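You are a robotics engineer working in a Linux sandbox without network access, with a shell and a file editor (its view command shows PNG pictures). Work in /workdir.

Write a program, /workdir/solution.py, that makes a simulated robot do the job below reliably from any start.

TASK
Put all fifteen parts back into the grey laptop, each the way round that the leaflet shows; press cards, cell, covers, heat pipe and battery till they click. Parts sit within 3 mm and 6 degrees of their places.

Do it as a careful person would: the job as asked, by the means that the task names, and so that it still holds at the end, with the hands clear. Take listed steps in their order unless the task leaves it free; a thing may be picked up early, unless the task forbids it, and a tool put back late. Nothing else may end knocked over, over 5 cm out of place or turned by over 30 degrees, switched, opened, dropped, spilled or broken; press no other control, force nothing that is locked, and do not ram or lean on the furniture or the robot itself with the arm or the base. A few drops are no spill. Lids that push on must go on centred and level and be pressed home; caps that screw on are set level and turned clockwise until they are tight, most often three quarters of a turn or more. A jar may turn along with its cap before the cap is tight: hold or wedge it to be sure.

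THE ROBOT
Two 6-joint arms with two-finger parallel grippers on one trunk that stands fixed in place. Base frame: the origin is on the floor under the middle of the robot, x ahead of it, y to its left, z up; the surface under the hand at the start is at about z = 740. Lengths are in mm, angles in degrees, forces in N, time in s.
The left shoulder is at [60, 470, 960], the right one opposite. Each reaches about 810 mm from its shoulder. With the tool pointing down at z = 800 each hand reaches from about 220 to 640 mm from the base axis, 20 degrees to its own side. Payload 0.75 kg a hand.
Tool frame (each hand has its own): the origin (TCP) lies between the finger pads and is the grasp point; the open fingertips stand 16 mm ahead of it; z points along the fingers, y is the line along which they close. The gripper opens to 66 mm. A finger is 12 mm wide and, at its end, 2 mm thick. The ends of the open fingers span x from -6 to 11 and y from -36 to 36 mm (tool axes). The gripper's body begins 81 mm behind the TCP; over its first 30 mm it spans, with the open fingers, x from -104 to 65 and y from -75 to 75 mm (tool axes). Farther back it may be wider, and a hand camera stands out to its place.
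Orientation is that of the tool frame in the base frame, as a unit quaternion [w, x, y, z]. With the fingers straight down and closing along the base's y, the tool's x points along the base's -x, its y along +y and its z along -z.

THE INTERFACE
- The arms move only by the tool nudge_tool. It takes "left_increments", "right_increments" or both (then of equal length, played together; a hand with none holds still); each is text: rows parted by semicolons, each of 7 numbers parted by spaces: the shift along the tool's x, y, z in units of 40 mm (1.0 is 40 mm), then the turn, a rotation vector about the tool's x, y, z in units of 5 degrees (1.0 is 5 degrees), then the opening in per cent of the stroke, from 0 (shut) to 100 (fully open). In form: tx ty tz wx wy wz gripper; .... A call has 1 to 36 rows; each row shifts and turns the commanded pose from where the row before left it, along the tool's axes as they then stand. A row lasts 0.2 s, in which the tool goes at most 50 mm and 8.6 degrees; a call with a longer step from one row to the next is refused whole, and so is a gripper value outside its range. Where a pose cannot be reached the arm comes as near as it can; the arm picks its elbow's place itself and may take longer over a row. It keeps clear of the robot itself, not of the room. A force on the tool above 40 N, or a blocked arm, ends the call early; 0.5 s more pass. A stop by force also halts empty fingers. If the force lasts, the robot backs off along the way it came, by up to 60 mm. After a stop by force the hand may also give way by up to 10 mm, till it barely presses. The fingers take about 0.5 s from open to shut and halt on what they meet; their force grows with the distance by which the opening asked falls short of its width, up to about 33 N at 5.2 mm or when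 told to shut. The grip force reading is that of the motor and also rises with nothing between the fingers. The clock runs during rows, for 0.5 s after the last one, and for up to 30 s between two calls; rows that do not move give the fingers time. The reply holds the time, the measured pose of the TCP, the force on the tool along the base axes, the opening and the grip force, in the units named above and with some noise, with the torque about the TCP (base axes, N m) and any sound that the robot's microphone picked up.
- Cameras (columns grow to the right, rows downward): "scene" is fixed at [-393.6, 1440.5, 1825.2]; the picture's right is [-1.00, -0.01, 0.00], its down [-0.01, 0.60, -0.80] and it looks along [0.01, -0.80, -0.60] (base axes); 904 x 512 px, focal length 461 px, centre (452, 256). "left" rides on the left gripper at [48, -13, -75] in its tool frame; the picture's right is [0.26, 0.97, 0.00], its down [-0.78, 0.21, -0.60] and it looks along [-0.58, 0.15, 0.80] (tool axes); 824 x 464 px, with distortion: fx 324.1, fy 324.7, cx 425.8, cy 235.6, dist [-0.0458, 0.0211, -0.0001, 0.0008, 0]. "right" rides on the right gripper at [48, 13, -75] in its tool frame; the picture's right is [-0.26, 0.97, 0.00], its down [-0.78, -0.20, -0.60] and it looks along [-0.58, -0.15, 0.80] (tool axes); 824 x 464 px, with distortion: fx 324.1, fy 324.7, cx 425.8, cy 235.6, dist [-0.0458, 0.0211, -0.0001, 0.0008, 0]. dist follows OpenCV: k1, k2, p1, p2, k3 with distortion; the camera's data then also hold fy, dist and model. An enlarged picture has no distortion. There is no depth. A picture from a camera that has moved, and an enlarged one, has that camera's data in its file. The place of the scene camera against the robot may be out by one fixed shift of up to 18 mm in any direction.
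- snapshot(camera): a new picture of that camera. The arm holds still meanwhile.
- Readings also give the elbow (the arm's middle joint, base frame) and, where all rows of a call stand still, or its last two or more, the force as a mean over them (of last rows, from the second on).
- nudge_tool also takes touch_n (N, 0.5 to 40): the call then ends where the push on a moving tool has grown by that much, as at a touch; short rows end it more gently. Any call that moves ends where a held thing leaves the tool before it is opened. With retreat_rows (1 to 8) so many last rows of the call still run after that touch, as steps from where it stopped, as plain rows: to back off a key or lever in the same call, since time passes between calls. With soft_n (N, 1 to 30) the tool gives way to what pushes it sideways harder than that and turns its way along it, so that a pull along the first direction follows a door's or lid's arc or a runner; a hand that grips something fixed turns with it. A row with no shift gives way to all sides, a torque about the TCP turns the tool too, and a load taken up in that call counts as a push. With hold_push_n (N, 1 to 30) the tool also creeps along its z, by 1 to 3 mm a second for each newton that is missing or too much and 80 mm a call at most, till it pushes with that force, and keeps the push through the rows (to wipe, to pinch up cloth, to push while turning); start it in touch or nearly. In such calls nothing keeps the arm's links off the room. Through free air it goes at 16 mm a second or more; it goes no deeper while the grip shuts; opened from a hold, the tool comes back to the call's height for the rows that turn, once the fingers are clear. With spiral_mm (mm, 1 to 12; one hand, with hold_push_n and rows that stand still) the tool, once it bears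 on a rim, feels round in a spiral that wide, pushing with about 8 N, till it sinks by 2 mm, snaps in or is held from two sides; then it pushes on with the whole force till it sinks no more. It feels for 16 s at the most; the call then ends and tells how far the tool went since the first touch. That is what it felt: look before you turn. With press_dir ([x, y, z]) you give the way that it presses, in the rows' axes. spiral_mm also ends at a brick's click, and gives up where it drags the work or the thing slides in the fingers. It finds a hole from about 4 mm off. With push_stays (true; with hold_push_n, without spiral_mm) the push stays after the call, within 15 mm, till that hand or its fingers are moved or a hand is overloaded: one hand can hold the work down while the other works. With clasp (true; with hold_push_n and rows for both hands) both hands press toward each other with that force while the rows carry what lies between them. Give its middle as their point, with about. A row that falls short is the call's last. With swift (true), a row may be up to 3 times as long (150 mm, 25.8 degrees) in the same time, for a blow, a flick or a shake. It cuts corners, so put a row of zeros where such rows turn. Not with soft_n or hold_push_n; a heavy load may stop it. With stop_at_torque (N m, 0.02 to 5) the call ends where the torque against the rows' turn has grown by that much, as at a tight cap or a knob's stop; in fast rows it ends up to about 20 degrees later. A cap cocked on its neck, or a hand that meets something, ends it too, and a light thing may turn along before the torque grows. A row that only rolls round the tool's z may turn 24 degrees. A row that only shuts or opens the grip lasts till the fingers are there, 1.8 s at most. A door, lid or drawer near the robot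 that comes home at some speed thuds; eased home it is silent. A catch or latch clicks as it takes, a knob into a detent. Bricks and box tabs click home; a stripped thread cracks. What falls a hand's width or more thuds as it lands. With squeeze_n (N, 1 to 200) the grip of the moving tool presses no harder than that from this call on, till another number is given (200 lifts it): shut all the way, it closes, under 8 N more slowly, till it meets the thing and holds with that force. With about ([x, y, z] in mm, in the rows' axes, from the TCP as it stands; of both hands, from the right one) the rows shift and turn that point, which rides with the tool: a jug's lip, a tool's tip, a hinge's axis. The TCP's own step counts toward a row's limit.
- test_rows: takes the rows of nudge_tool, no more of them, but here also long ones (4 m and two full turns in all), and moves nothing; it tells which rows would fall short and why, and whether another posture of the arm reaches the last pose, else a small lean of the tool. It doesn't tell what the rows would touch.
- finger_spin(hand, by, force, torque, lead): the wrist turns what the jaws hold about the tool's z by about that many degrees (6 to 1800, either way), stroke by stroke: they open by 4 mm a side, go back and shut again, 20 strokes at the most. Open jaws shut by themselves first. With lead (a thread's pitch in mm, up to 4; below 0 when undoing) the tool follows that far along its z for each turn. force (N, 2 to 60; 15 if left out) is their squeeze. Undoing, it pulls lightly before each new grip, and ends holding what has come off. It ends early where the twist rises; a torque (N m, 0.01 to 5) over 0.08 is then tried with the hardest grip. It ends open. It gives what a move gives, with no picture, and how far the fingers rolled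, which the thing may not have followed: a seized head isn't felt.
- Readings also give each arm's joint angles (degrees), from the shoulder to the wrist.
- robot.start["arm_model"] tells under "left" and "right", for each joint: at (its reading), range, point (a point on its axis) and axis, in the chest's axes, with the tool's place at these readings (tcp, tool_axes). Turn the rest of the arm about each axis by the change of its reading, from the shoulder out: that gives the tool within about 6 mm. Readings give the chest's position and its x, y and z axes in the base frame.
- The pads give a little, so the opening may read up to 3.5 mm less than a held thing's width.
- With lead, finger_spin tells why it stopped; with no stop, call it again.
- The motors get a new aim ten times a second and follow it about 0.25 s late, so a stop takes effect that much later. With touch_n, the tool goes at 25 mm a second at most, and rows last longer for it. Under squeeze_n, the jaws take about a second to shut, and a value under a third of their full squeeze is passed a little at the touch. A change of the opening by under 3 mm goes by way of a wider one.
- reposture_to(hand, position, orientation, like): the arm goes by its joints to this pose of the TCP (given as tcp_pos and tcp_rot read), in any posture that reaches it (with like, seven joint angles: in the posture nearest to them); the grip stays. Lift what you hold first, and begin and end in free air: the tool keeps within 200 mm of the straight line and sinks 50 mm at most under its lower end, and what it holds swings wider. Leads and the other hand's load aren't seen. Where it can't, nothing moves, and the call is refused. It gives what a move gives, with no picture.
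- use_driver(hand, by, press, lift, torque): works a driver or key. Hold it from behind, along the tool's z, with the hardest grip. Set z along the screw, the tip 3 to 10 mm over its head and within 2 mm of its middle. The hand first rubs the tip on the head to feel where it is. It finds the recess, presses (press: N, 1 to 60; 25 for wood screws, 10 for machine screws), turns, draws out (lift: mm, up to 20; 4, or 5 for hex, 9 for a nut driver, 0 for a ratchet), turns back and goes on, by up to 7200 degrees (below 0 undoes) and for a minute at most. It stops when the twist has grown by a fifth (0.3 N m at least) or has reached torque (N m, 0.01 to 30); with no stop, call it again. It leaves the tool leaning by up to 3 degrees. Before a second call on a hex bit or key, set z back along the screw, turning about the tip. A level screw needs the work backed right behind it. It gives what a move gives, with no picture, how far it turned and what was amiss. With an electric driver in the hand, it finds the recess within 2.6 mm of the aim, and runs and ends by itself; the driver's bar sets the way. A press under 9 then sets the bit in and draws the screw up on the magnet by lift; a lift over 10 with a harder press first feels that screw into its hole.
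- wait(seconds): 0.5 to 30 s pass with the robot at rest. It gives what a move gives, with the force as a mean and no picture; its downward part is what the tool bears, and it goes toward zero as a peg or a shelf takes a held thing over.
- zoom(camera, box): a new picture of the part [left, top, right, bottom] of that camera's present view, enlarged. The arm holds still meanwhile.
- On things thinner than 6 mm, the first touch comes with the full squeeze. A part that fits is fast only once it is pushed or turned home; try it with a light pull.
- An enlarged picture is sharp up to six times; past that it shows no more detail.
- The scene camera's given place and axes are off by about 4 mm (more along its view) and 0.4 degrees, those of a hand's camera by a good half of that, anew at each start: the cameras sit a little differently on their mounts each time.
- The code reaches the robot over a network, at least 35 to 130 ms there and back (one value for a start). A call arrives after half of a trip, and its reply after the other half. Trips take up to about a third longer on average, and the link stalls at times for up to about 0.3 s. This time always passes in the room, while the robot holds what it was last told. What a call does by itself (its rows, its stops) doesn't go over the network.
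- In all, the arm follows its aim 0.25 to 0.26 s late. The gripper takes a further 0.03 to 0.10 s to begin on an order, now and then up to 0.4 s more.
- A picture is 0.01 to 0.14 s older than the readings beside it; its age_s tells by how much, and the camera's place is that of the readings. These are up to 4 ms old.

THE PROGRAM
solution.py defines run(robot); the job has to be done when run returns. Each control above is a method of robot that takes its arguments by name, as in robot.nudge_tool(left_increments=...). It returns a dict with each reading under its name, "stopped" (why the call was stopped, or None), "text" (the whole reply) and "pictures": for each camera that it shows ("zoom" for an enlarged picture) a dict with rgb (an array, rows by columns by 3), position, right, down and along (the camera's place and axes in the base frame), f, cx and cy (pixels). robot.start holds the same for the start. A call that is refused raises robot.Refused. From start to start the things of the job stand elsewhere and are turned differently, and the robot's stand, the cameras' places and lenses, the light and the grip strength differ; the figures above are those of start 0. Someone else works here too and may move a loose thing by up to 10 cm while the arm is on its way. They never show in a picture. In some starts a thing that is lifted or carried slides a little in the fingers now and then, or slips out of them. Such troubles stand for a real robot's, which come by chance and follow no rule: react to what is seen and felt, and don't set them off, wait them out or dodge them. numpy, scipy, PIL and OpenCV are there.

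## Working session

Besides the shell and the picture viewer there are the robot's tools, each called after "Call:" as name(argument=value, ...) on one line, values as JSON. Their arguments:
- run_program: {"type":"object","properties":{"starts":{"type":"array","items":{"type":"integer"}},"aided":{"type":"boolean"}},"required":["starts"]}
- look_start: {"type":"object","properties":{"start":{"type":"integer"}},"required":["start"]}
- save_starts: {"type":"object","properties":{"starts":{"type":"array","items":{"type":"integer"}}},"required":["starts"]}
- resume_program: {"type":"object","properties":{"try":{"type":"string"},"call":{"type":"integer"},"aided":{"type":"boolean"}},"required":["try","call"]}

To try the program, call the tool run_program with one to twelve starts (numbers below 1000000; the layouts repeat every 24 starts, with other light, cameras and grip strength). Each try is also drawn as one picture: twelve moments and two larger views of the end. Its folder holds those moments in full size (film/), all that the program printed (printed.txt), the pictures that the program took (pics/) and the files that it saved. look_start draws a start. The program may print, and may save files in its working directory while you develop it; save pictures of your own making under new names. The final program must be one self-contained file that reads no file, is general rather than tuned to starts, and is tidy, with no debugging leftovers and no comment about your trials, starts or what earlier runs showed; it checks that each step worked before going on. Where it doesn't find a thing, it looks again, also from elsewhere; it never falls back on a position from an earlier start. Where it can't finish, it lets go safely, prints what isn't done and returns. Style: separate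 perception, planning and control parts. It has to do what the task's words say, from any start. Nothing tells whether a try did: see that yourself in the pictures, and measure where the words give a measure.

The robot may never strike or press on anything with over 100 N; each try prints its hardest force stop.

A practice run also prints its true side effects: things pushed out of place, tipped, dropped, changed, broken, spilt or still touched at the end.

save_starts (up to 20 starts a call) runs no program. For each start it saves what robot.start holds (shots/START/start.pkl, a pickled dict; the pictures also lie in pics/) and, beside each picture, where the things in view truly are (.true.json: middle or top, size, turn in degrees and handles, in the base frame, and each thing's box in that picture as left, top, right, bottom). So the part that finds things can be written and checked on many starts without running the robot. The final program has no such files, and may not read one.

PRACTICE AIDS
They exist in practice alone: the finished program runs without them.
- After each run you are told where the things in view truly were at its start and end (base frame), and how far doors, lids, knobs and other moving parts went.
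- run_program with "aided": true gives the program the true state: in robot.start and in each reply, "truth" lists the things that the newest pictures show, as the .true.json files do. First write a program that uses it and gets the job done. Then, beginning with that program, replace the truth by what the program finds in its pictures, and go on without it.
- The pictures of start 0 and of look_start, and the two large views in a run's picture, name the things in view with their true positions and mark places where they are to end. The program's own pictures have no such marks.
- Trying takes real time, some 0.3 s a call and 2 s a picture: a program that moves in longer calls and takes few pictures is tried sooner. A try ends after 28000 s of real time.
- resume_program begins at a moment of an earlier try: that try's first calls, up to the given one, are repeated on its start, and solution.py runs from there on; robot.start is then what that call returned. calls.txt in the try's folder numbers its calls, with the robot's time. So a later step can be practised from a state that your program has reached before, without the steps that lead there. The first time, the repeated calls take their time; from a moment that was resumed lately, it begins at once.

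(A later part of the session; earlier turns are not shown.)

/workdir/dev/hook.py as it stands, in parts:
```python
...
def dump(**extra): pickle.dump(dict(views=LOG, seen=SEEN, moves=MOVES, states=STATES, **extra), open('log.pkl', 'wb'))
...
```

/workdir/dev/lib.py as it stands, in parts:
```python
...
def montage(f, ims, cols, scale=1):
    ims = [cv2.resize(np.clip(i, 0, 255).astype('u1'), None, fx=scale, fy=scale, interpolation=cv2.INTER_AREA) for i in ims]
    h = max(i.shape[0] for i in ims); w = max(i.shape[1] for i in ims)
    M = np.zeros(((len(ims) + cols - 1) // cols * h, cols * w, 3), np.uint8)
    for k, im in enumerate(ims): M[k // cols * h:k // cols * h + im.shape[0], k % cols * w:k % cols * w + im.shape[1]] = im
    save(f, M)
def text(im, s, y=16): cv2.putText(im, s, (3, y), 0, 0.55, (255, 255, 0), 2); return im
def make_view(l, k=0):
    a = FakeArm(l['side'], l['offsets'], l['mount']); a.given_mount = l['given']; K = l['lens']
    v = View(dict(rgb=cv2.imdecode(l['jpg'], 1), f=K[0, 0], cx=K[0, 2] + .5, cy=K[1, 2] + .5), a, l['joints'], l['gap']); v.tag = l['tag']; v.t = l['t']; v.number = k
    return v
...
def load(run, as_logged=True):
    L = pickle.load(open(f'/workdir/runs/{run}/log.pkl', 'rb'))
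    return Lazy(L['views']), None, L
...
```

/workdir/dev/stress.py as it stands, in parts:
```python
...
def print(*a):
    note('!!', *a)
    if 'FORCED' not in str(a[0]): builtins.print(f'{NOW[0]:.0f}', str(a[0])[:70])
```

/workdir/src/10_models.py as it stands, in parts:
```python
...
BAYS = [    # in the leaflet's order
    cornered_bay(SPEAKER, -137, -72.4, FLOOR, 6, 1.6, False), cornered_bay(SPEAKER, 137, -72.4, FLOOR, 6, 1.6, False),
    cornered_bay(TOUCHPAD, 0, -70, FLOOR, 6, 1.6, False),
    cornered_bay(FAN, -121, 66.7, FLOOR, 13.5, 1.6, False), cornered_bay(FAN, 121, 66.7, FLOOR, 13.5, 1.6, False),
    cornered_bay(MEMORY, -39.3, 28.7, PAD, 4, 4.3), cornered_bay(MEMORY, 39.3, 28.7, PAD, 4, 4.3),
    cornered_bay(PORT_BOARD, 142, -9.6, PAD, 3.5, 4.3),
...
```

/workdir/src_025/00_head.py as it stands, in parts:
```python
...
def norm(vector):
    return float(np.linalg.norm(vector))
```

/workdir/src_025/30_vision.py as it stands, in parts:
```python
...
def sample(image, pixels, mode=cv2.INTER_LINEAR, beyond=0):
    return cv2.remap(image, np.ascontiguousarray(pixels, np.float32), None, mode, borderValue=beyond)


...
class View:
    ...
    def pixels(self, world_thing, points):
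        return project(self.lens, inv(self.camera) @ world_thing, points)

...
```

```bash
cd /workdir && cat /tmp/t23.py; cat /tmp/t2.py; cat dev/hook.py; cat dev/stress.py; cat dev/lib.py; cat dev/mk.sh; cat src/20_kin.py; ls; ls runs | head -50
```

```text
exec(open('/workdir/dev/lib.py').read())
CASES=[('026_start49',267,(655,166,744)),('026_start50',599,(575,-270,744)),('026_start50',971,(576,248,747)),('026_start61',805,(560,462,747)),('026_start63',1036,(605,-123,748)),('025_start111',389,(495,-124,750)),('026_start52',733,(635,300,751)),('026_start52',757,(634,303,748)),('026_start52',808,(557,74,757)),('026_start55',826,(504,244,758)),('026_start48',600,(426,46,758)),('026_start65',293,(585,-354,757))]
ims=[]
for run,t,p in CASES:
    views,_,L=load(run); ks=[k for k,l in enumerate(L['views']) if l['t']>=t][:4]
    def score(k):
        v=views[k]; px=v.pixels(np.eye(4),np.array(p,float)); ok=60<px[0]<764 and 40<px[1]<424 and not v.hidden[int(px[1]),int(px[0])]
        return (not ok, k)
    k=min(ks,key=score); v=views[k]; px=v.pixels(np.eye(4),np.array(p,float)).astype(int); r=45 if 'start52' in run or t in (826,600) else 100
    im=np.pad(v.image,((r,r),(r,r),(0,0)))[px[1]:px[1]+2*r,px[0]:px[0]+2*r]
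    ims.append(text(cv2.resize(im,(300,300),interpolation=cv2.INTER_CUBIC).clip(0,255).astype('u1'),f'{run[9:]} {k}'))
montage('/tmp/a.png',ims,6)
exec(open('/workdir/dev/lib.py').read())
def scene_of(st):
    models = {b.model.name: b.model for b in BAYS}
    s = Scene(st['laptop']); s.leaflet = st['leaflet']; s.first_place = st['first_place']
    s.loose = [Part(models[n], T) for n, T in st['loose']]; s.seated = {BAYS[k]: T for k, T in st['seated'].items()}; return s
if __name__ == '__main__':
    L = pickle.load(open('/workdir/runs/020_start76/log.pkl', 'rb'))
    s = scene_of(L['states'][8]); p = [p for p in s.loose if p.model is PORT_BOARD][0]; print(p.pose[:3, 3], yaw_of(p.pose), s.level[:3, 3])
    E = Errand(s, p, BAYS[7])
    picks = [pick for side in SHOULDER for hold in E.model.holds for spin in spins_for(E.model, hold) for pick in E.picks(side, hold, spin)]
    for k in sorted(picks, key=lambda k: k.cost)[:12]:
        T = E.start @ k.part_tool
        print(k.side, round(k.cost, 1), k.grasp.hold.width, k.spin, apply(k.grasp.part_tool(), TIP), inverse(k.side, T), E.best_put(k.side, k.grasp.part_tool(), k.grasp.hold.width).cost)
    print(len(E.finishes), len(E.stopovers)); print(sorted({(int(u.lying[0,3]), int(u.lying[1,3])) for u in E.stopovers}))

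# ---- development only
import pickle, time, traceback, base64, zlib, sys, builtins
np.set_printoptions(suppress=True, precision=2, linewidth=200)
LOG, SEEN, MOVES, NOW, CALLS, STATES, TAG, JOB = [], [], [], [0.0], [0], [], [''], []
NOTES, REPLY = open('notes.txt', 'w'), [None]
def note(*a): builtins.print(f'{NOW[0]:6.1f} #{CALLS[0]}', *a, flush=True, file=NOTES)
def print(*a): note('!!', *a); builtins.print(f'{NOW[0]:.0f}', str(a[0])[:110])
def wrapped(owner, name):
    def deco(f):
        old = owner[name] if isinstance(owner, dict) else getattr(owner, name)
        new = lambda *a, **k: f(old, *a, **k)
        owner.__setitem__(name, new) if isinstance(owner, dict) else setattr(owner, name, new)
    return deco
G = globals()
@wrapped(Arm, 'look')
def _(old, self, *a):
    v = old(self, *a); v.number = len(LOG); s = JOB[0].scene
    LOG.append(dict(side=self.side, jpg=cv2.imencode('.jpg', v.image.astype('u1'), [1, 96])[1], lens=v.lens, joints=v.joints, gap=v.gap, offsets=self.offsets.copy(), mount=self.mount.copy(), given=None, t=NOW[0], tag=TAG[0], by=sys._getframe(2).f_code.co_name + '/' + sys._getframe(3).f_code.co_name, call=CALLS[0],
                    seated=s and {BAYS.index(b): T for b, T in s.seated.items()}, loose=s and [(p.model.name, p.pose) for p in s.loose], laptop=s and s.laptop))
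    return v
@wrapped(Arm, 'send')
def _(old, self, aims, rest=0):
    before = self.aim.copy(), self.read.copy()
    try: old(self, aims, rest)
    finally:
        r = REPLY[0] or self.link.robot.start
        MOVES.append(dict(side=self.side, before=before, aim=self.aim.copy(), read=self.read.copy(), n=len(aims), t=r['time_s'], sag=self.sag.copy(), force=r[self.side + '_ft_force'], torque=r[self.side + '_ft_torque'], gap=self.gap, opening=self.opening, call=CALLS[0], by=sys._getframe(2).f_code.co_name))
@wrapped(Link, 'call')
def _(old, self, control, **k):
    CALLS[0] += 1; r = old(self, control, **k); NOW[0] = r.get('time_s', NOW[0])
    if control != 'zoom': REPLY[0] = r
    if r.get('heard') or r.get('stopped'): note('    heard', r.get('heard'), 'stopped', r.get('stopped'), control)
    return r
def seen(kind, view, model, guess, s):
    SEEN.append((view.number, model.name, s.pose, guess, s.support))
    note('    ' + kind, view.number, f'{s.support:.2f} {s.length:.0f}', s.pose[:3, 3] - guess[:3, 3], rotvec(inv(guess) @ s.pose), 'at', s.pose[:3, 3].round(1), f'tilt {tilt_of(s.pose):.1f}'); return s
@wrapped(G, 'sight')
def _(old, view, model, guess, doubt): return seen('sight', view, model, guess, old(view, model, guess, doubt))
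@wrapped(G, 'sight_held')
def _(old, view, model, held): return seen('inhand', view, model, view.tool @ held, old(view, model, held))
LAST = [None]
@wrapped(G, 'fit')
def _(old, *a): LAST[0] = old(*a); return LAST[0]
@wrapped(Scene, 'track_laptop')
def _(old, self, view, *a):
    b = self.laptop
    try: old(self, view, *a)
    finally:
        s = LAST[0]; SEEN.append((view.number, 'laptop', s.pose, b, s.support))
        note('    laptop', view.number, f'{s.support:.2f} {s.length:.0f}', s.pose[:3, 3] - b[:3, 3], rotvec(inv(self.level) @ s.pose), f'z {s.pose[2, 3]:.1f}')
@wrapped(Scene, 'discover')
def _(old, self, views, models, **k):
    before = list(self.loose); r = old(self, views, models, **k)
    if models and views: note(k or '', '  discover', [v.number for v in views], len(models), [(p.model.name, *p.pose[:2, 3].round().astype(int).tolist(), round(yaw_of(p.pose))) for p in self.loose if p not in before], 'missing', [m.name for m in self.wanted()]); return r
@wrapped(G, 'calibrate_joints')
def _(old, arms, *a):
    r = old(arms, *a); note('calibrated', r[0][:3, 3], r[1], [arm.offsets for arm in arms]); return r
@wrapped(Arm, 'creep')
def _(old, self, goal, point, *a):
    c, e = CALLS[0], pose_error(self.tool, goal, point); r = old(self, goal, point, *a)
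    note('    creep', CALLS[0] - c, e.round(1), '->', pose_error(self.tool, goal, point).round(1), f'{r:.1f}'); return r
@wrapped(Errand, 'best_pick')
def _(old, self, tried):
    p = old(self, tried)
    if p.side: note('PICK', self.model.name, self.part.pose[:3, 3].round(), p.side, f'cost {p.cost:.1f} pitch {np.degrees(np.arcsin(p.grasp.part_tool()[2, 0])):.0f} spin {p.spin} width {p.grasp.hold.width} at', apply(p.grasp.part_tool(), TIP).round(0))
    return p
@wrapped(Job, 'grip')
def _(old, self, arm, model, lying, pick):
    r = old(self, arm, model, lying, pick); note(f'  held gap {arm.gap}', 'tip in part', apply(inv(r), FINGERTIP).round(1).tolist(), 'turn', rotvec(r @ pick.grasp.part_tool()).round(1)); return r
LAND = [None, None]
@wrapped(Job, 'land')
def _(old, self, errand, arm, put, held):
    standing = put.standing; note('  land at', standing[:3, 3], round(tilt_of(standing)), f'standoff {errand.standoff(standing @ inv(held), arm.gap + 1):.1f}'); LAND[:] = standing, held
    try: old(self, errand, arm, put, held)
    finally: LAND[0] = None
    e = inv(self.scene.laptop @ standing) @ arm.tool @ LAND[1]; note('  landed', e[:3, 3], rotvec(e), 'latched' * self.link.latched)
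@wrapped(Job, 'check_hold')
def _(old, self, arm, model, held):
    r = LAND[1] = old(self, arm, model, held)
    if LAND[0] is not None: e = inv(self.scene.laptop @ LAND[0]) @ arm.tool @ r; note('    off', e[:3, 3], rotvec(e))
    return r
@wrapped(Arm, 'lean')
def _(old, self, force, point, *a):
    old(self, force, point, *a); note('    lean', force, apply(inv(JOB[0].scene.laptop) @ self.tool, point), REPLY[0][self.side + '_ft_force'])
@wrapped(Job, 'inspect')
def _(old, self, view, part):
    lying = inv(self.scene.level) @ part.pose; r = old(self, view, part); note('  LIES', part.model.name, (inv(lying) @ r)[:3, 3], rotvec(inv(lying) @ r), 'latched' * self.link.latched); return r
@wrapped(G, 'find_leaflet')
def _(old, views, laptop):
    r = old(views, laptop); note('leaflet', (inv(laptop) @ r)[:2, 3]); return r
@wrapped(Arm, 'stroke')
def _(old, self, move, force, point):
    b = self.tool; old(self, move, force, point); note('  STROKE', self.side, move, 'went', pose_error(b, self.tool, point), REPLY[0][self.side + '_ft_force'])
@wrapped(Arm, 'haul')
def _(old, self, goal, point):
    b, c = self.tool, CALLS[0]
    try: old(self, goal, point)
    finally: note('  HAUL', self.side, CALLS[0] - c, pose_error(b, goal, point), 'went', pose_error(b, self.tool, point), 'gap', self.gap)
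@wrapped(Job, 'refind_laptop')
def _(old, self, *a):
    b = self.scene.laptop; r = old(self, *a); note('  refound laptop', r, self.scene.laptop[:3, 3] - b[:3, 3], f'{yaw_of(inv(b) @ self.scene.laptop):.1f}'); return r
@wrapped(Job, 'draw_laptop_nearer')
def _(old, self): STATES.append(state(self)); note('== haul state', len(STATES) - 1); old(self)
@wrapped(Job, 'refit')
def _(old, self, bay):
    if bay in self.scene.seated: return
    STATES.append(state(self)); TAG[0] = BAYS.index(bay); note('== bay', TAG[0], bay.model.name, 'state', len(STATES) - 1); old(self, bay)
    note('== done' if bay in self.scene.seated else '== FAILED', TAG[0])
@wrapped(Job, '__init__')
def _(old, self, robot): JOB[:] = [self]; old(self, robot)
def dump(**extra): pickle.dump(dict(views=LOG, seen=SEEN, moves=MOVES, states=STATES, **extra), open('log.pkl', 'wb'))
def state(job):
    s = job.scene
    return dict(calls=CALLS[0], bay=len(STATES), arms={k: {n: v for n, v in a.__dict__.items() if n != 'link'} for k, a in job.arms.items()},
                busy=job.busy and job.busy.side, laptop=s.laptop, leaflet=s.leaflet, first_place=s.first_place, loose=[(p.model.name, p.pose) for p in s.loose], seated={BAYS.index(b): T for b, T in s.seated.items()})
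def restore(robot, st):
    job = Job.__new__(Job); job.arms = {}; job.link = Link(robot); CALLS[0] = st['calls']; models = {b.model.name: b.model for b in BAYS}; JOB[:] = [job]
    for k, d in st['arms'].items():
        a = job.arms[k] = Arm.__new__(Arm); a.link = job.link; a.__dict__.update(d)
    job.begun = {BAYS[k] for k in st['seated']}; job.busy = job.arms.get(st['busy']); s = job.scene = Scene(st['laptop']); s.leaflet = st['leaflet'] if 'leaflet' in st else pose(st['surroundings'][2][[4, 5]].mean(0) + [6, 0, 0], s.level[:3, :3]); s.first_place = st.get('first_place', s.level)
    s.loose = [Part(models[n], T) for n, T in st['loose']]; s.seated = {BAYS[k]: T for k, T in st['seated'].items()}
    return job
_run = run
def run(robot):
    t = time.process_time()
    try: _run(robot)
    except Exception: traceback.print_exc(file=sys.stdout)
    note('cpu', round(time.process_time() - t), 'views', len(LOG)); dump()

# ---- practice only: parts are let fall on purpose
RNG, ARMED, DROPPED, WATCH = [None], [None], set(), [None]
KEY = {'wireless card': 'wireless', 'clock cell': 'cell', 'drive card': 'drive', 'port board': 'port', 'memory module': 'memory', 'heat spreader': 'spreader', 'heat pipe': 'pipe'}
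RATE = 0.5
@wrapped(Job, 'deliver')
def _(old, self, errand, arm, held, width, taken):
    rng = RNG[0]; k = BAYS.index(errand.bay)
    if rng.random() < (0.08 if k in DROPPED else RATE):
        DROPPED.add(k); ARMED[0] = dict(skip=0 if rng.random() < 0.8 else int(rng.integers(1, 3)), width=width, side=arm.side, name=errand.model.name)
    try: return old(self, errand, arm, held, width, taken)
    finally: ARMED[0] = None
@wrapped(Link, 'call')
def _(old, self, control, **k):
    if RNG[0] is None: RNG[0] = np.random.default_rng(int(abs(np.sum(self.robot.start['left_tcp_pos']) * 1000 + np.sum(self.robot.start['right_tcp_pos']) * 77)))
    a = ARMED[0]
    if a and control == 'nudge_tool' and (key := a['side'] + '_increments') in k and float(k[key].split()[-1]) == 0:
        if a['skip']: a['skip'] -= 1
        else:
            rows = k[key].split(';'); n = int(RNG[0].integers(len(rows))); rows = (rows + ['0 0 0 0 0 0 0'])[:n + 2]
            rows = rows[:n] + [' '.join(r.split()[:6] + [f"{min(a['width'] + 3, 66) / 0.66:.1f}"]) for r in rows[n:]]
            ARMED[0] = None; old(self, control, **{key: ';'.join(rows)})
            r = dict(old(self, control, **{key: '0 0.0 0 0 0 0 %.1f' % (min(a['width'] + 8, 66) / 0.66)}))
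            r['stopped'] = f'FORCED drop in row {n}'; r[a['side'] + '_finger_gap'] = 0.0; WATCH[0] = a['name']
            note('   FORCED', a['name'], 'hand at', apply(JOB[0].busy.tool, TIP).round(), '->', np.round(r[a['side'] + '_tcp_pos']))
            JOB[0].busy.opening = min(a['width'] + 8, 66)
            return r
    r = old(self, control, **k)
    if WATCH[0] and control == 'zoom':
        found = [(t['centre'], t['yaw'], t.get('tilt')) for t in r.get('truth', []) if KEY.get(WATCH[0], WATCH[0]) in t['name']]
        if found: note('   TRUTH', WATCH[0], found); WATCH[0] = None
    return r
def print(*a):
    note('!!', *a)
    if 'FORCED' not in str(a[0]): builtins.print(f'{NOW[0]:.0f}', str(a[0])[:70])
import glob, pickle, sys, json, time
import os
for _f in sorted(glob.glob(os.environ.get('SRC', '/workdir/src') + '/*.py')): exec(compile(open(_f).read(), _f, 'exec'))
np.set_printoptions(suppress=True, precision=2, linewidth=220)
exec(open('/workdir/dev/truth.py').read())
def save(f, im): cv2.imwrite(f, np.ascontiguousarray(np.clip(im, 0, 255).astype('u1')[..., ::-1]))
def _m(p, R): return pose(p, Rotation.from_matrix(np.array(R).T).as_matrix())
CAM = {'left': _m([47.6, -13, -75], [[0.257, 0.966, 0], [-0.775, 0.206, -0.598], [-0.578, 0.153, 0.802]]), 'right': _m([47.6, 12.6, -74.8], [[-0.257, 0.966, 0], [-0.775, -0.206, -0.598], [-0.578, -0.153, 0.802]])}
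class FakeArm:
    def __init__(s, side, offsets=None, mount=None): s.side = side; s.offsets = np.zeros(6) if offsets is None else np.array(offsets); s.mount = CAM[side] if mount is None else mount
def draw(view, items, scale=1, gain=1):
    "items: (prisms, pose[, covers])"
    im = cv2.resize(np.clip(view.image * gain, 0, 255).astype('u1'), None, fx=scale, fy=scale, interpolation=cv2.INTER_CUBIC)
    for it in items:
        e = expected_edges(view, *it)
        if len(e.points) == 0: continue
        off, found = measure_edges(view.image, e, 3.0); found = ((abs(off) < 1.7) * found).max(1) > 0.5
        for p, f in zip((e.pixels + 0.5) * scale - 0.5, found): cv2.circle(im, tuple((p * 16).astype(int)), 12, (0, 255, 0) if f else (255, 0, 255), -1, cv2.LINE_AA, 4)
    return im
def montage(f, ims, cols, scale=1):
    ims = [cv2.resize(np.clip(i, 0, 255).astype('u1'), None, fx=scale, fy=scale, interpolation=cv2.INTER_AREA) for i in ims]
    h = max(i.shape[0] for i in ims); w = max(i.shape[1] for i in ims)
    M = np.zeros(((len(ims) + cols - 1) // cols * h, cols * w, 3), np.uint8)
    for k, im in enumerate(ims): M[k // cols * h:k // cols * h + im.shape[0], k % cols * w:k % cols * w + im.shape[1]] = im
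    save(f, M)
def text(im, s, y=16): cv2.putText(im, s, (3, y), 0, 0.55, (255, 255, 0), 2); return im
def make_view(l, k=0):
    a = FakeArm(l['side'], l['offsets'], l['mount']); a.given_mount = l['given']; K = l['lens']
    v = View(dict(rgb=cv2.imdecode(l['jpg'], 1), f=K[0, 0], cx=K[0, 2] + .5, cy=K[1, 2] + .5), a, l['joints'], l['gap']); v.tag = l['tag']; v.t = l['t']; v.number = k
    return v
class Lazy:
    def __init__(s, logs): s.logs = logs
    def __len__(s): return len(s.logs)
    def __getitem__(s, k): return make_view(s.logs[k], k)
def load(run, as_logged=True):
    L = pickle.load(open(f'/workdir/runs/{run}/log.pkl', 'rb'))
    return Lazy(L['views']), None, L
def calib(views, arms):
    for a in arms.values(): calibrate_mount(a, [v for v in views if v.arm is a and v.tag in ('sweep', 'first', 'calib')])
    for v in views: v.locate()
    S = []
    for v in views:
        if v.tag in ('first', 'calib'):
            C = candidates(v, LAPTOP, shift(520, 50, 750) @ turn(z=-90), (200, 200), 25, 3)
            s = max((fit(v, LAPTOP.prisms, c, (20, 20, 20, 5, 5, 5), 10) for c in C), key=lambda s: s.support)
            S.append((v, inv(v.camera) @ s.pose)); v.support = s.support; lap = s.pose
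    lap, miss = calibrate_joints(list(arms.values()), S, shift(*lap[:2, 3], 750) @ turn(z=yaw_of(lap)))
    for v in views: v.locate()
    return lap, miss, S
NAMES = {'laptop touchpad': TOUCHPAD, 'laptop speaker': SPEAKER, 'cooling fan': FAN, 'green memory module': MEMORY, 'black drive card': DRIVE, 'white wireless card': WIRELESS, 'clock cell': CELL, 'red port board': PORT_BOARD, 'copper heat pipe': HEAT_PIPE, 'blue heat spreader': SPREADER, 'perforated shield': SHIELD, 'slim battery': BATTERY}
def true_parts(s):
    return [(NAMES[t['name']], shift(t['centre'][0], t['centre'][1], t['centre'][2] - t['size'][2] / 2) @ turn(z=t['yaw']) @ shift(y=-7 if 'pipe' in t['name'] else 0), t) for t in truth(s % 24) if t['name'] in NAMES]
#!/bin/bash
cd /workdir; cat src/*.py > solution.py; if [ -n "$1" ]; then cat dev/hook.py "$@" >> solution.py; fi; python -c "import ast;ast.parse(open('solution.py').read())" && wc -l solution.py

# ---------------------------------------------------------------- kinematics

UPPER_ARM, UPPER_ARM_BEND, FOREARM, HAND = 305.94, 11.31, 300.0, 199.8
SHOULDER = {'left': np.array([60.0, 470.0, 960.0]), 'right': np.array([60.0, -470.0, 960.0])}
SENSE = {'left': -1.0, 'right': 1.0}
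LOWEST_JOINTS = np.array([-120.0, -80.0, 24.0, -140.0, 14.0, -174.0])
HIGHEST_JOINTS = np.array([120.0, 67.0, 170.0, 140.0, 120.0, 174.0])


def about_y(angle):
    c, s = math.cos(math.radians(angle)), math.sin(math.radians(angle))
    return np.array([[c, 0, s], [0, 1, 0], [-s, 0, c]])


def about_z(angle):
    c, s = math.cos(math.radians(angle)), math.sin(math.radians(angle))
    return np.array([[c, -s, 0], [s, c, 0], [0, 0, 1]])


def forward(side, q):
    """The tool's pose at the joint angles q."""
    sense = SENSE[side]
    waist = about_z(sense * q[0])
    upper, fore = waist @ about_y(q[1] + UPPER_ARM_BEND), waist @ about_y(q[1] + q[2])
    tool = fore @ about_z(sense * q[3]) @ about_y(q[4]) @ about_z(sense * q[5])
    return pose(SHOULDER[side] + UPPER_ARM * upper[:, 2] + FOREARM * fore[:, 2] + HAND * tool[:, 2], tool)


def inverse(side, tool):
    """The joint angles (elbow up, wrist bent down) for one or many poses of the tool; stretched out beyond reach."""
    sense = SENSE[side]
    x, y, z = (tool[..., :3, 3] - HAND * tool[..., :3, 2] - SHOULDER[side]).T
    cosine = (x * x + y * y + z * z - UPPER_ARM ** 2 - FOREARM ** 2) / (2 * UPPER_ARM * FOREARM)
    bend = np.arccos(np.clip(cosine, -1, 1))
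    waist = np.arctan2(y, x)
    upper = np.arctan2(np.hypot(x, y), z) - np.arctan2(FOREARM * np.sin(bend), UPPER_ARM + FOREARM * np.cos(bend))
    along_x, along_y, up = tool.T[:3, :3].swapaxes(0, 1)
    out, aside = np.cos(waist) * along_x + np.sin(waist) * along_y, np.cos(waist) * along_y - np.sin(waist) * along_x
    below = np.cos(upper + bend) * out - np.sin(upper + bend) * up
    ahead = np.sin(upper + bend) * out + np.cos(upper + bend) * up
    angles = np.degrees([sense * waist, upper, bend, sense * np.arctan2(aside[2], below[2]),
                         np.arccos(ahead[2].clip(-1, 1)), sense * np.arctan2(ahead[1], -ahead[0])])
    return angles.T + [0, -UPPER_ARM_BEND, UPPER_ARM_BEND, 0, 0, 0]


def facing(heading, pitch):
    """A downward tool with its camera toward heading, leaning so that the camera rises with pitch."""
    return pose(rotation=about_z(heading) @ np.diag([1.0, -1.0, -1.0]) @ about_y(pitch))
dev
pics
runs
shots
solution.py
src
src_014
src_017
src_018
src_019
src_021
src_025
start0
003_start1
004_start0
005_start0
006_start0
007_start0
008_start0
009_start0
009_start13
009_start2
009_start4
010_start11
010_start20
011_start11
012_start11
013_start0
013_start1
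013_start11
013_start20
014_start13
014_start14
014_start16
014_start18
014_start2
014_start22
014_start23
014_start3
014_start4
014_start5
014_start6
014_start8
015_start16
016_start22
016_start23
016_start4
017_start26
017_start28
017_start29
017_start36
017_start37
017_start38
017_start40
017_start41
017_start42
017_start45
017_start46
017_start47
018_start48
018_start49
018_start50
018_start51
```

```bash
cd /workdir && export OMP_NUM_THREADS=1 && python /tmp/t23.py && df -h /workdir | tail -1
```

```text
/dev/vda        252G   16G   67G  19% /
```

View /tmp/a.png

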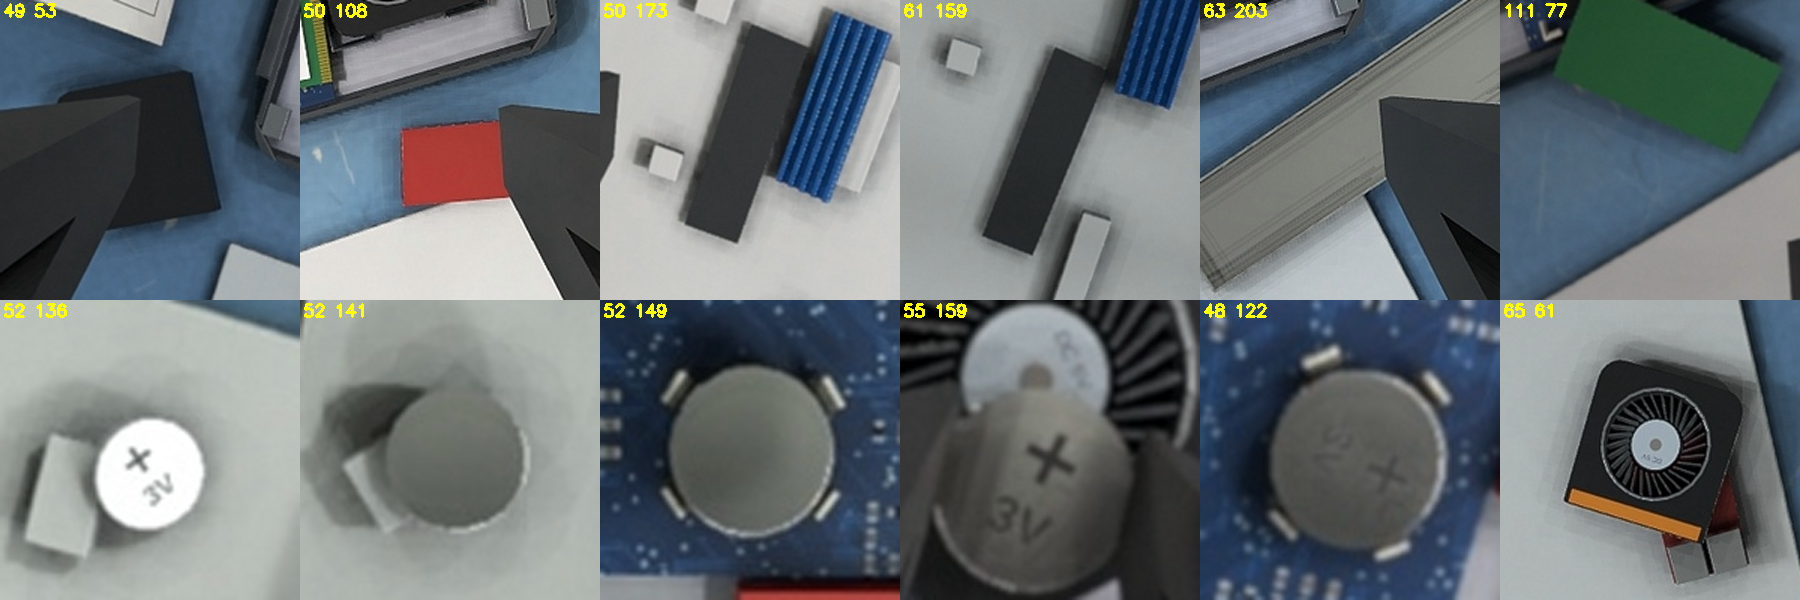

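```bash
cd /workdir && export OMP_NUM_THREADS=1 && cat > /tmp/t30.py <<'E'
exec(open('/workdir/dev/lib.py').read())
ims=[]
for s in (0,2,7,13):
    f=sorted(glob.glob(f'/workdir/shots/{s}/pics/*scene.png'))[0]
    im=cv2.imread(f)[...,::-1]
    ims.append(im[60:400,100:620])
montage('/tmp/a.png',ims,2,1.5)
E
python /tmp/t30.py; cat dev/truth.py; python - <<'E'
import json,glob
f=sorted(glob.glob('/workdir/shots/0/pics/*scene*.true.json'))[0]
d=json.load(open(f))
for t in (d if isinstance(d,list) else d['things']): print(t['name'],t.get('centre') or t.get('top'),t.get('size'),t.get('yaw'))
E
```

```text
import json, glob, numpy as np
def truth(s):
    out = {}
    for f in sorted(glob.glob(f'/workdir/shots/{s}/pics/*.true.json')):
        d = json.load(open(f))
        for t in (d if isinstance(d, list) else d['things']): out[(t['name'], tuple(t['centre']))] = t
    return list(out.values())
laptop touchpad [382.0, 434.0, 754.0] [96.0, 54.0, 4.0] -91.0
laptop speaker [297.0, 396.0, 750.0] [24.0, 62.0, 10.0] 62.0
laptop speaker [657.0, -291.0, 745.0] [24.0, 62.0, 10.0] -160.0
cooling fan [700.0, 305.0, 744.0] [54.0, 54.0, 9.0] 60.0
cooling fan [536.0, -216.0, 749.0] [54.0, 54.0, 9.0] -114.0
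green memory module [373.0, -244.0, 754.0] [70.0, 30.0, 4.0] -85.0
green memory module [378.0, -347.0, 754.0] [70.0, 30.0, 4.0] -89.0
black drive card [462.0, 435.0, 754.0] [80.0, 22.0, 4.0] -89.0
white wireless card [527.0, 296.0, 754.0] [30.0, 22.0, 4.0] -91.0
clock cell [528.0, 361.0, 754.0] [20.0, 20.0, 3.0] -91.0
red port board [533.0, -288.0, 756.0] [44.0, 30.0, 8.0] -84.0
copper heat pipe [266.0, -1.0, 754.0] [293.0, 52.0, 10.0] -86.0
blue heat spreader [460.0, 322.0, 754.0] [66.0, 22.0, 5.0] -93.0
perforated shield [268.0, -264.0, 749.0] [160.0, 40.0, 8.0] 80.0
slim battery [306.0, 293.0, 749.0] [196.0, 56.0, 9.0] 164.0
wide parts board [416.0, 378.0, 746.0] [236.0, 320.0, 12.0] -91.0
```

View /tmp/a.png

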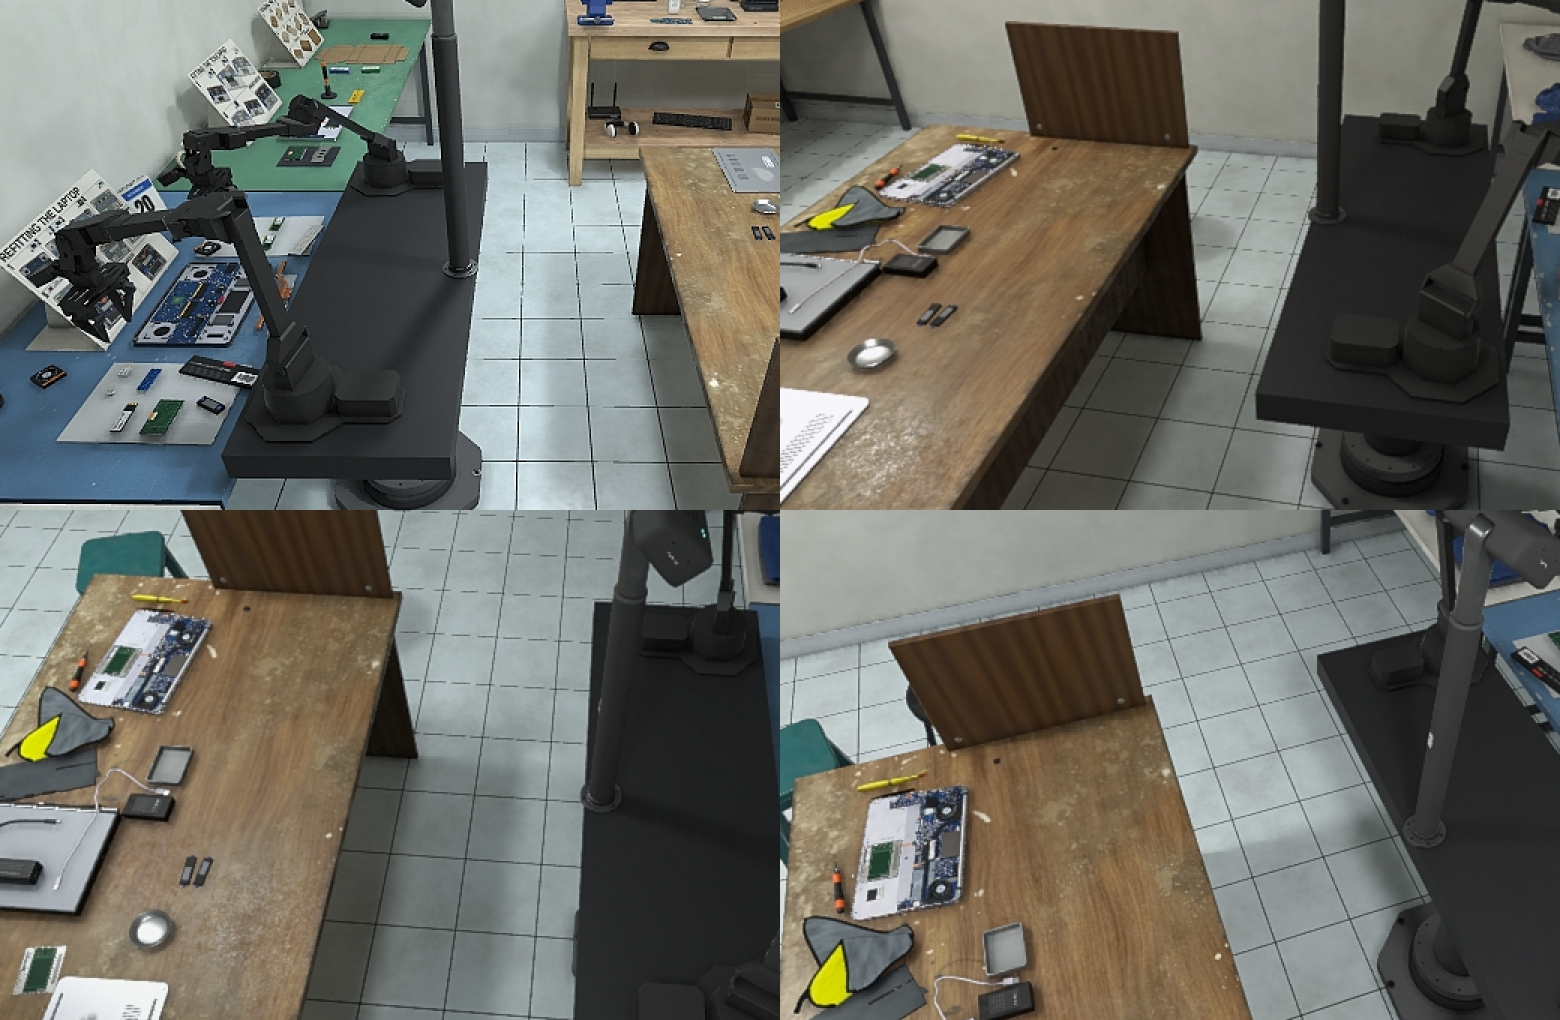

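```bash
cd /workdir && export OMP_NUM_THREADS=1 && cat > /tmp/t31.py <<'E'
exec(open('/workdir/dev/lib.py').read())
ims=[]
for run in ('025_start105','025_start106','025_start108','025_start109'):
    views,_,L=load(run); st=L['states'][0]
    xs=np.arange(900,150,-1.5); ys=np.arange(650,-650,-1.5)
    G=np.dstack([*np.meshgrid(xs,ys,indexing='ij'),np.full((len(xs),len(ys)),745.)])
    acc=np.zeros((len(xs),len(ys),3)); best=np.full((len(xs),len(ys)),-1e9)
    for k,l in enumerate(L['views']):
        if l['tag']!='' : break
        l=dict(l); a=st['arms'][l['side']]; l['offsets']=a['offsets']; l['mount']=a['mount']
        v=make_view(l,k); px=v.pixels(np.eye(4),G); ok=sample(1-v.hidden,px,cv2.INTER_NEAREST)>0
        sc=-np.linalg.norm(px-[412,230],axis=2); m=ok&(sc>best); acc[m]=sample(v.image,px)[m]; best[m]=sc[m]
    ims.append(text(acc.astype('u1'),run))
montage('/tmp/a.png',ims,2)
E
python /tmp/t31.py
```

```text
Traceback (most recent call last):
  File "/tmp/t31.py", line 4, in <module>
    views,_,L=load(run); st=L['states'][0]
              ~~~~^^^^^
  File "<string>", line 36, in load
FileNotFoundError: [Errno 2] No such file or directory: '/workdir/runs/025_start105/log.pkl'
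```

View /tmp/a.png

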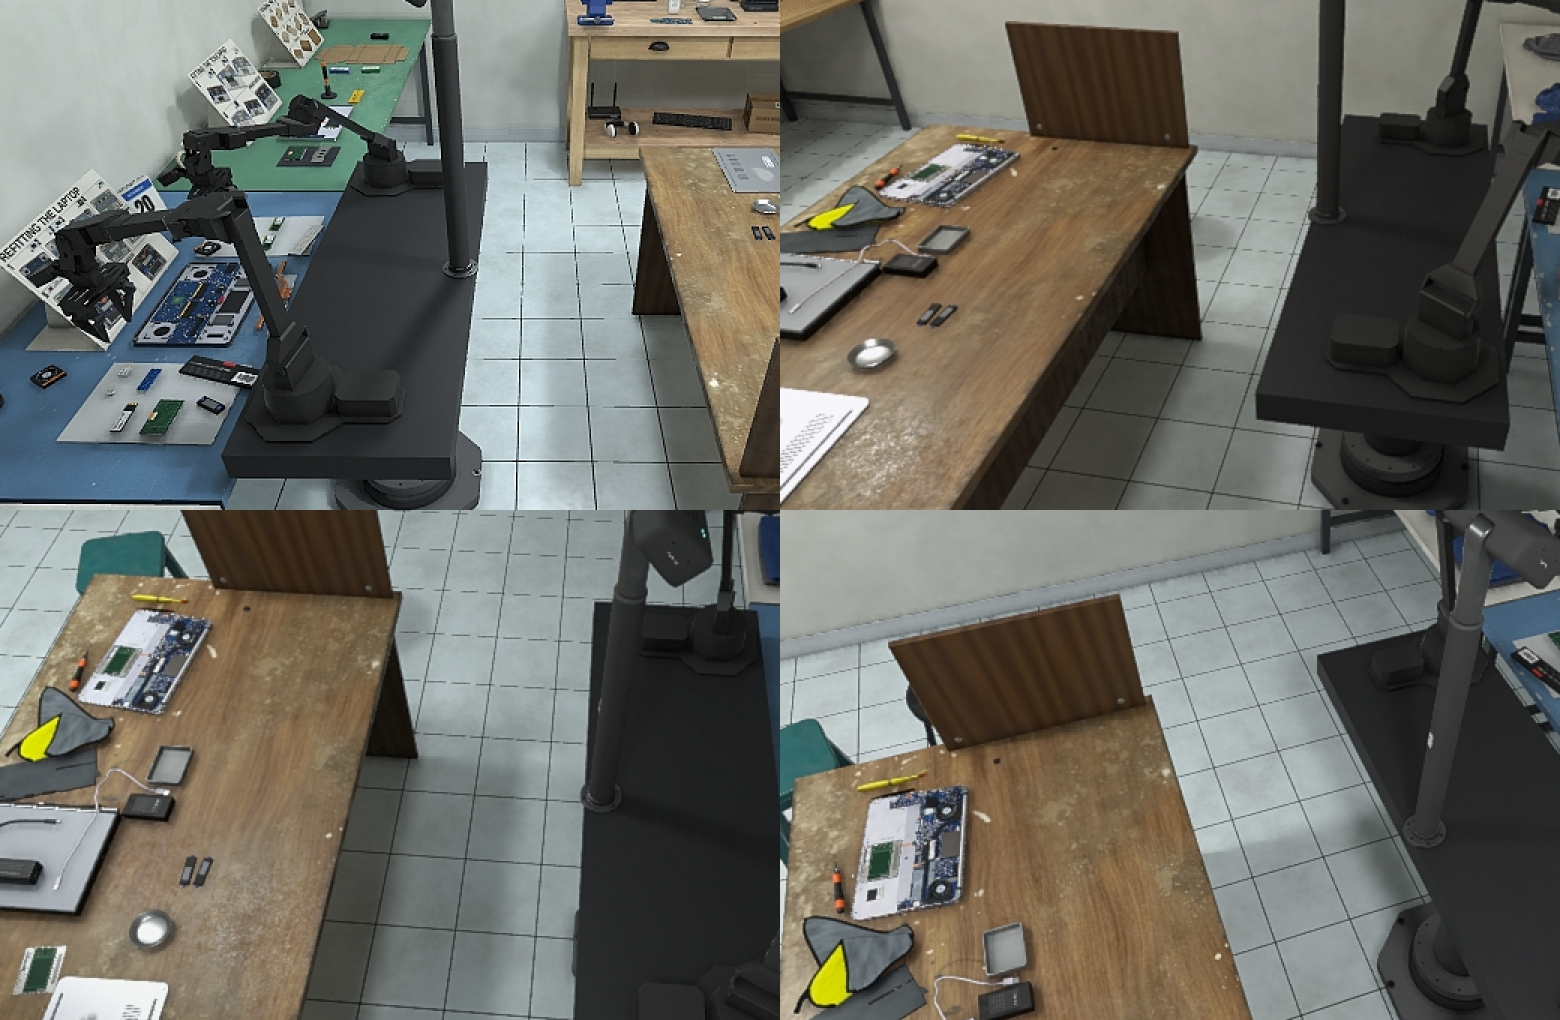

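```bash
cd /workdir && export OMP_NUM_THREADS=1 && ls runs | grep -E '^02[56]' | tr '\n' ' '; sed -i "s/('025_start105','025_start106','025_start108','025_start109')/('026_start48','026_start49','026_start50','026_start61')/" /tmp/t31.py && python /tmp/t31.py
```

```text
025_start106 025_start107 025_start108 025_start109 025_start110 025_start111 025_start112 025_start113 025_start114 025_start115 025_start116 025_start142 026_start48 026_start49 026_start50 026_start52 026_start53 026_start55 026_start61 026_start62 026_start63 026_start65 026_start68 026_start71 
```

View /tmp/a.png

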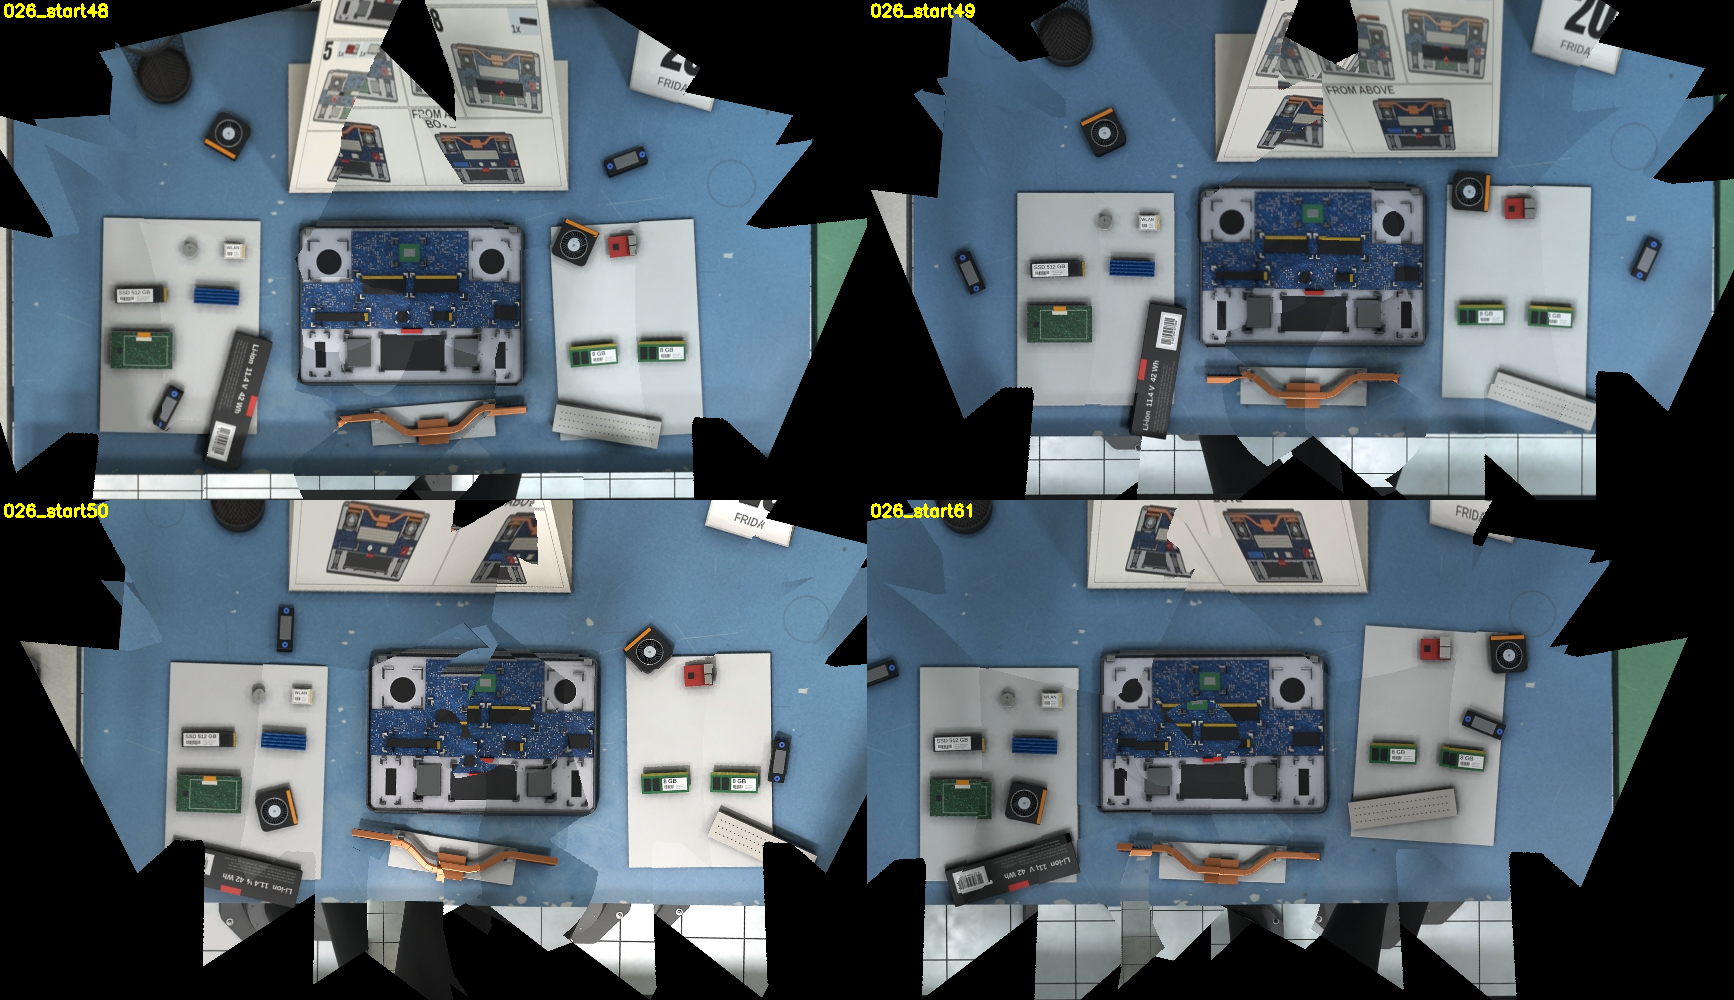

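```bash
cd /workdir && export OMP_NUM_THREADS=1 && cat > /tmp/t32.py <<'E'
exec(open('/workdir/dev/lib.py').read())
M={b.model.name:b.model for b in BAYS}
out=[]
def face(view, model, lying, cell=0.4):
    hx,hy=np.array(model.size[:2])/2
    xs,ys=np.arange(-hx,hx,cell),np.arange(-hy,hy,cell)
    px=view.pixels(lying,np.dstack([*np.meshgrid(xs,ys),np.full((len(ys),len(xs)),model.prisms[0].high)]))
    return sample(view.image,px).astype('u1'), sample(1-view.hidden,px,cv2.INTER_NEAREST)
runs=sorted(glob.glob('/workdir/runs/02[0-6]_*/log.pkl'))
for f in runs[int(sys.argv[1])::2]:
    run=f.split('/')[-2]; views,_,L=load(run)
    best={}
    for n,name,T,g,s in L['seen']:
        if name in ('clock cell','shield') and s>0.5 and (L['views'][n]['by'].startswith('approach') or L['views'][n]['by'].startswith('seat') or 'measure' in L['views'][n]['by']):
            if s>best.get((n,name),(0,))[0]: best[n,name]=(s,T)
    for (n,name),(s,T) in best.items():
        v=views[n]; im,ok=face(v,M[name],T)
        out.append((run,n,name,L['views'][n]['by'],s,im,ok,norm(v.camera[:3,3]-T[:3,3])))
pickle.dump(out,open(f'/tmp/faces{sys.argv[1]}.pkl','wb')); print(len(out))
E
(python /tmp/t32.py 0 & python /tmp/t32.py 1; wait)
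```

```text
329
382
```

```bash
cd /workdir && export OMP_NUM_THREADS=1 && cat > /tmp/t33.py <<'E'
exec(open('/workdir/dev/lib.py').read())
F=pickle.load(open('/tmp/faces0.pkl','rb'))+pickle.load(open('/tmp/faces1.pkl','rb'))
def mark(im,ok,name):
    g=cv2.GaussianBlur(np.log(im.astype('f4').mean(2)+25),(0,0),0.8)
    d=cv2.morphologyEx(g,cv2.MORPH_BLACKHAT,np.ones((7,7)))
    m=np.zeros(ok.shape,'u1')
    if name=='clock cell': cv2.circle(m,(25,25),18,1,-1)
    else: m[8:-8,8:-8]=1
    m&=cv2.erode(ok,np.ones((9,9)))
    return (np.percentile(d[m>0],97) if m.sum()>50 else np.nan), m.sum()
for name in ('clock cell','shield'):
    R=[(*mark(f[5],f[6],name),f) for f in F if f[2]==name and f[3].startswith('approach')]
    R.sort(key=lambda r:r[0]); print(name,len(R),np.percentile([r[0] for r in R],[5,25,50,75]).round(3))
    if name=='clock cell': ims=[text(text(cv2.resize(r[2][5],(150,150),interpolation=cv2.INTER_CUBIC),f'{r[0]:.3f} {r[2][7]:.0f}'),f'{r[2][0][1:3]}_{r[2][0][9:]} {r[2][1]}',145) for r in R[:24]]
    else: ims2=[text(r[2][5].copy(),f'{r[0]:.3f} {r[2][0]} {r[2][1]} {r[2][7]:.0f}') for r in R[:12]]
montage('/tmp/b.png',ims,8); montage('/tmp/c.png',ims2,3)
a,b=cv2.imread('/tmp/b.png'),cv2.imread('/tmp/c.png'); cv2.imwrite('/tmp/a.png',np.vstack([a,b]))
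E
python /tmp/t33.py
```

```text
clock cell 86 [0.01 0.07 0.11 0.21]
shield 86 [0.23 0.29 0.32 0.35]
```

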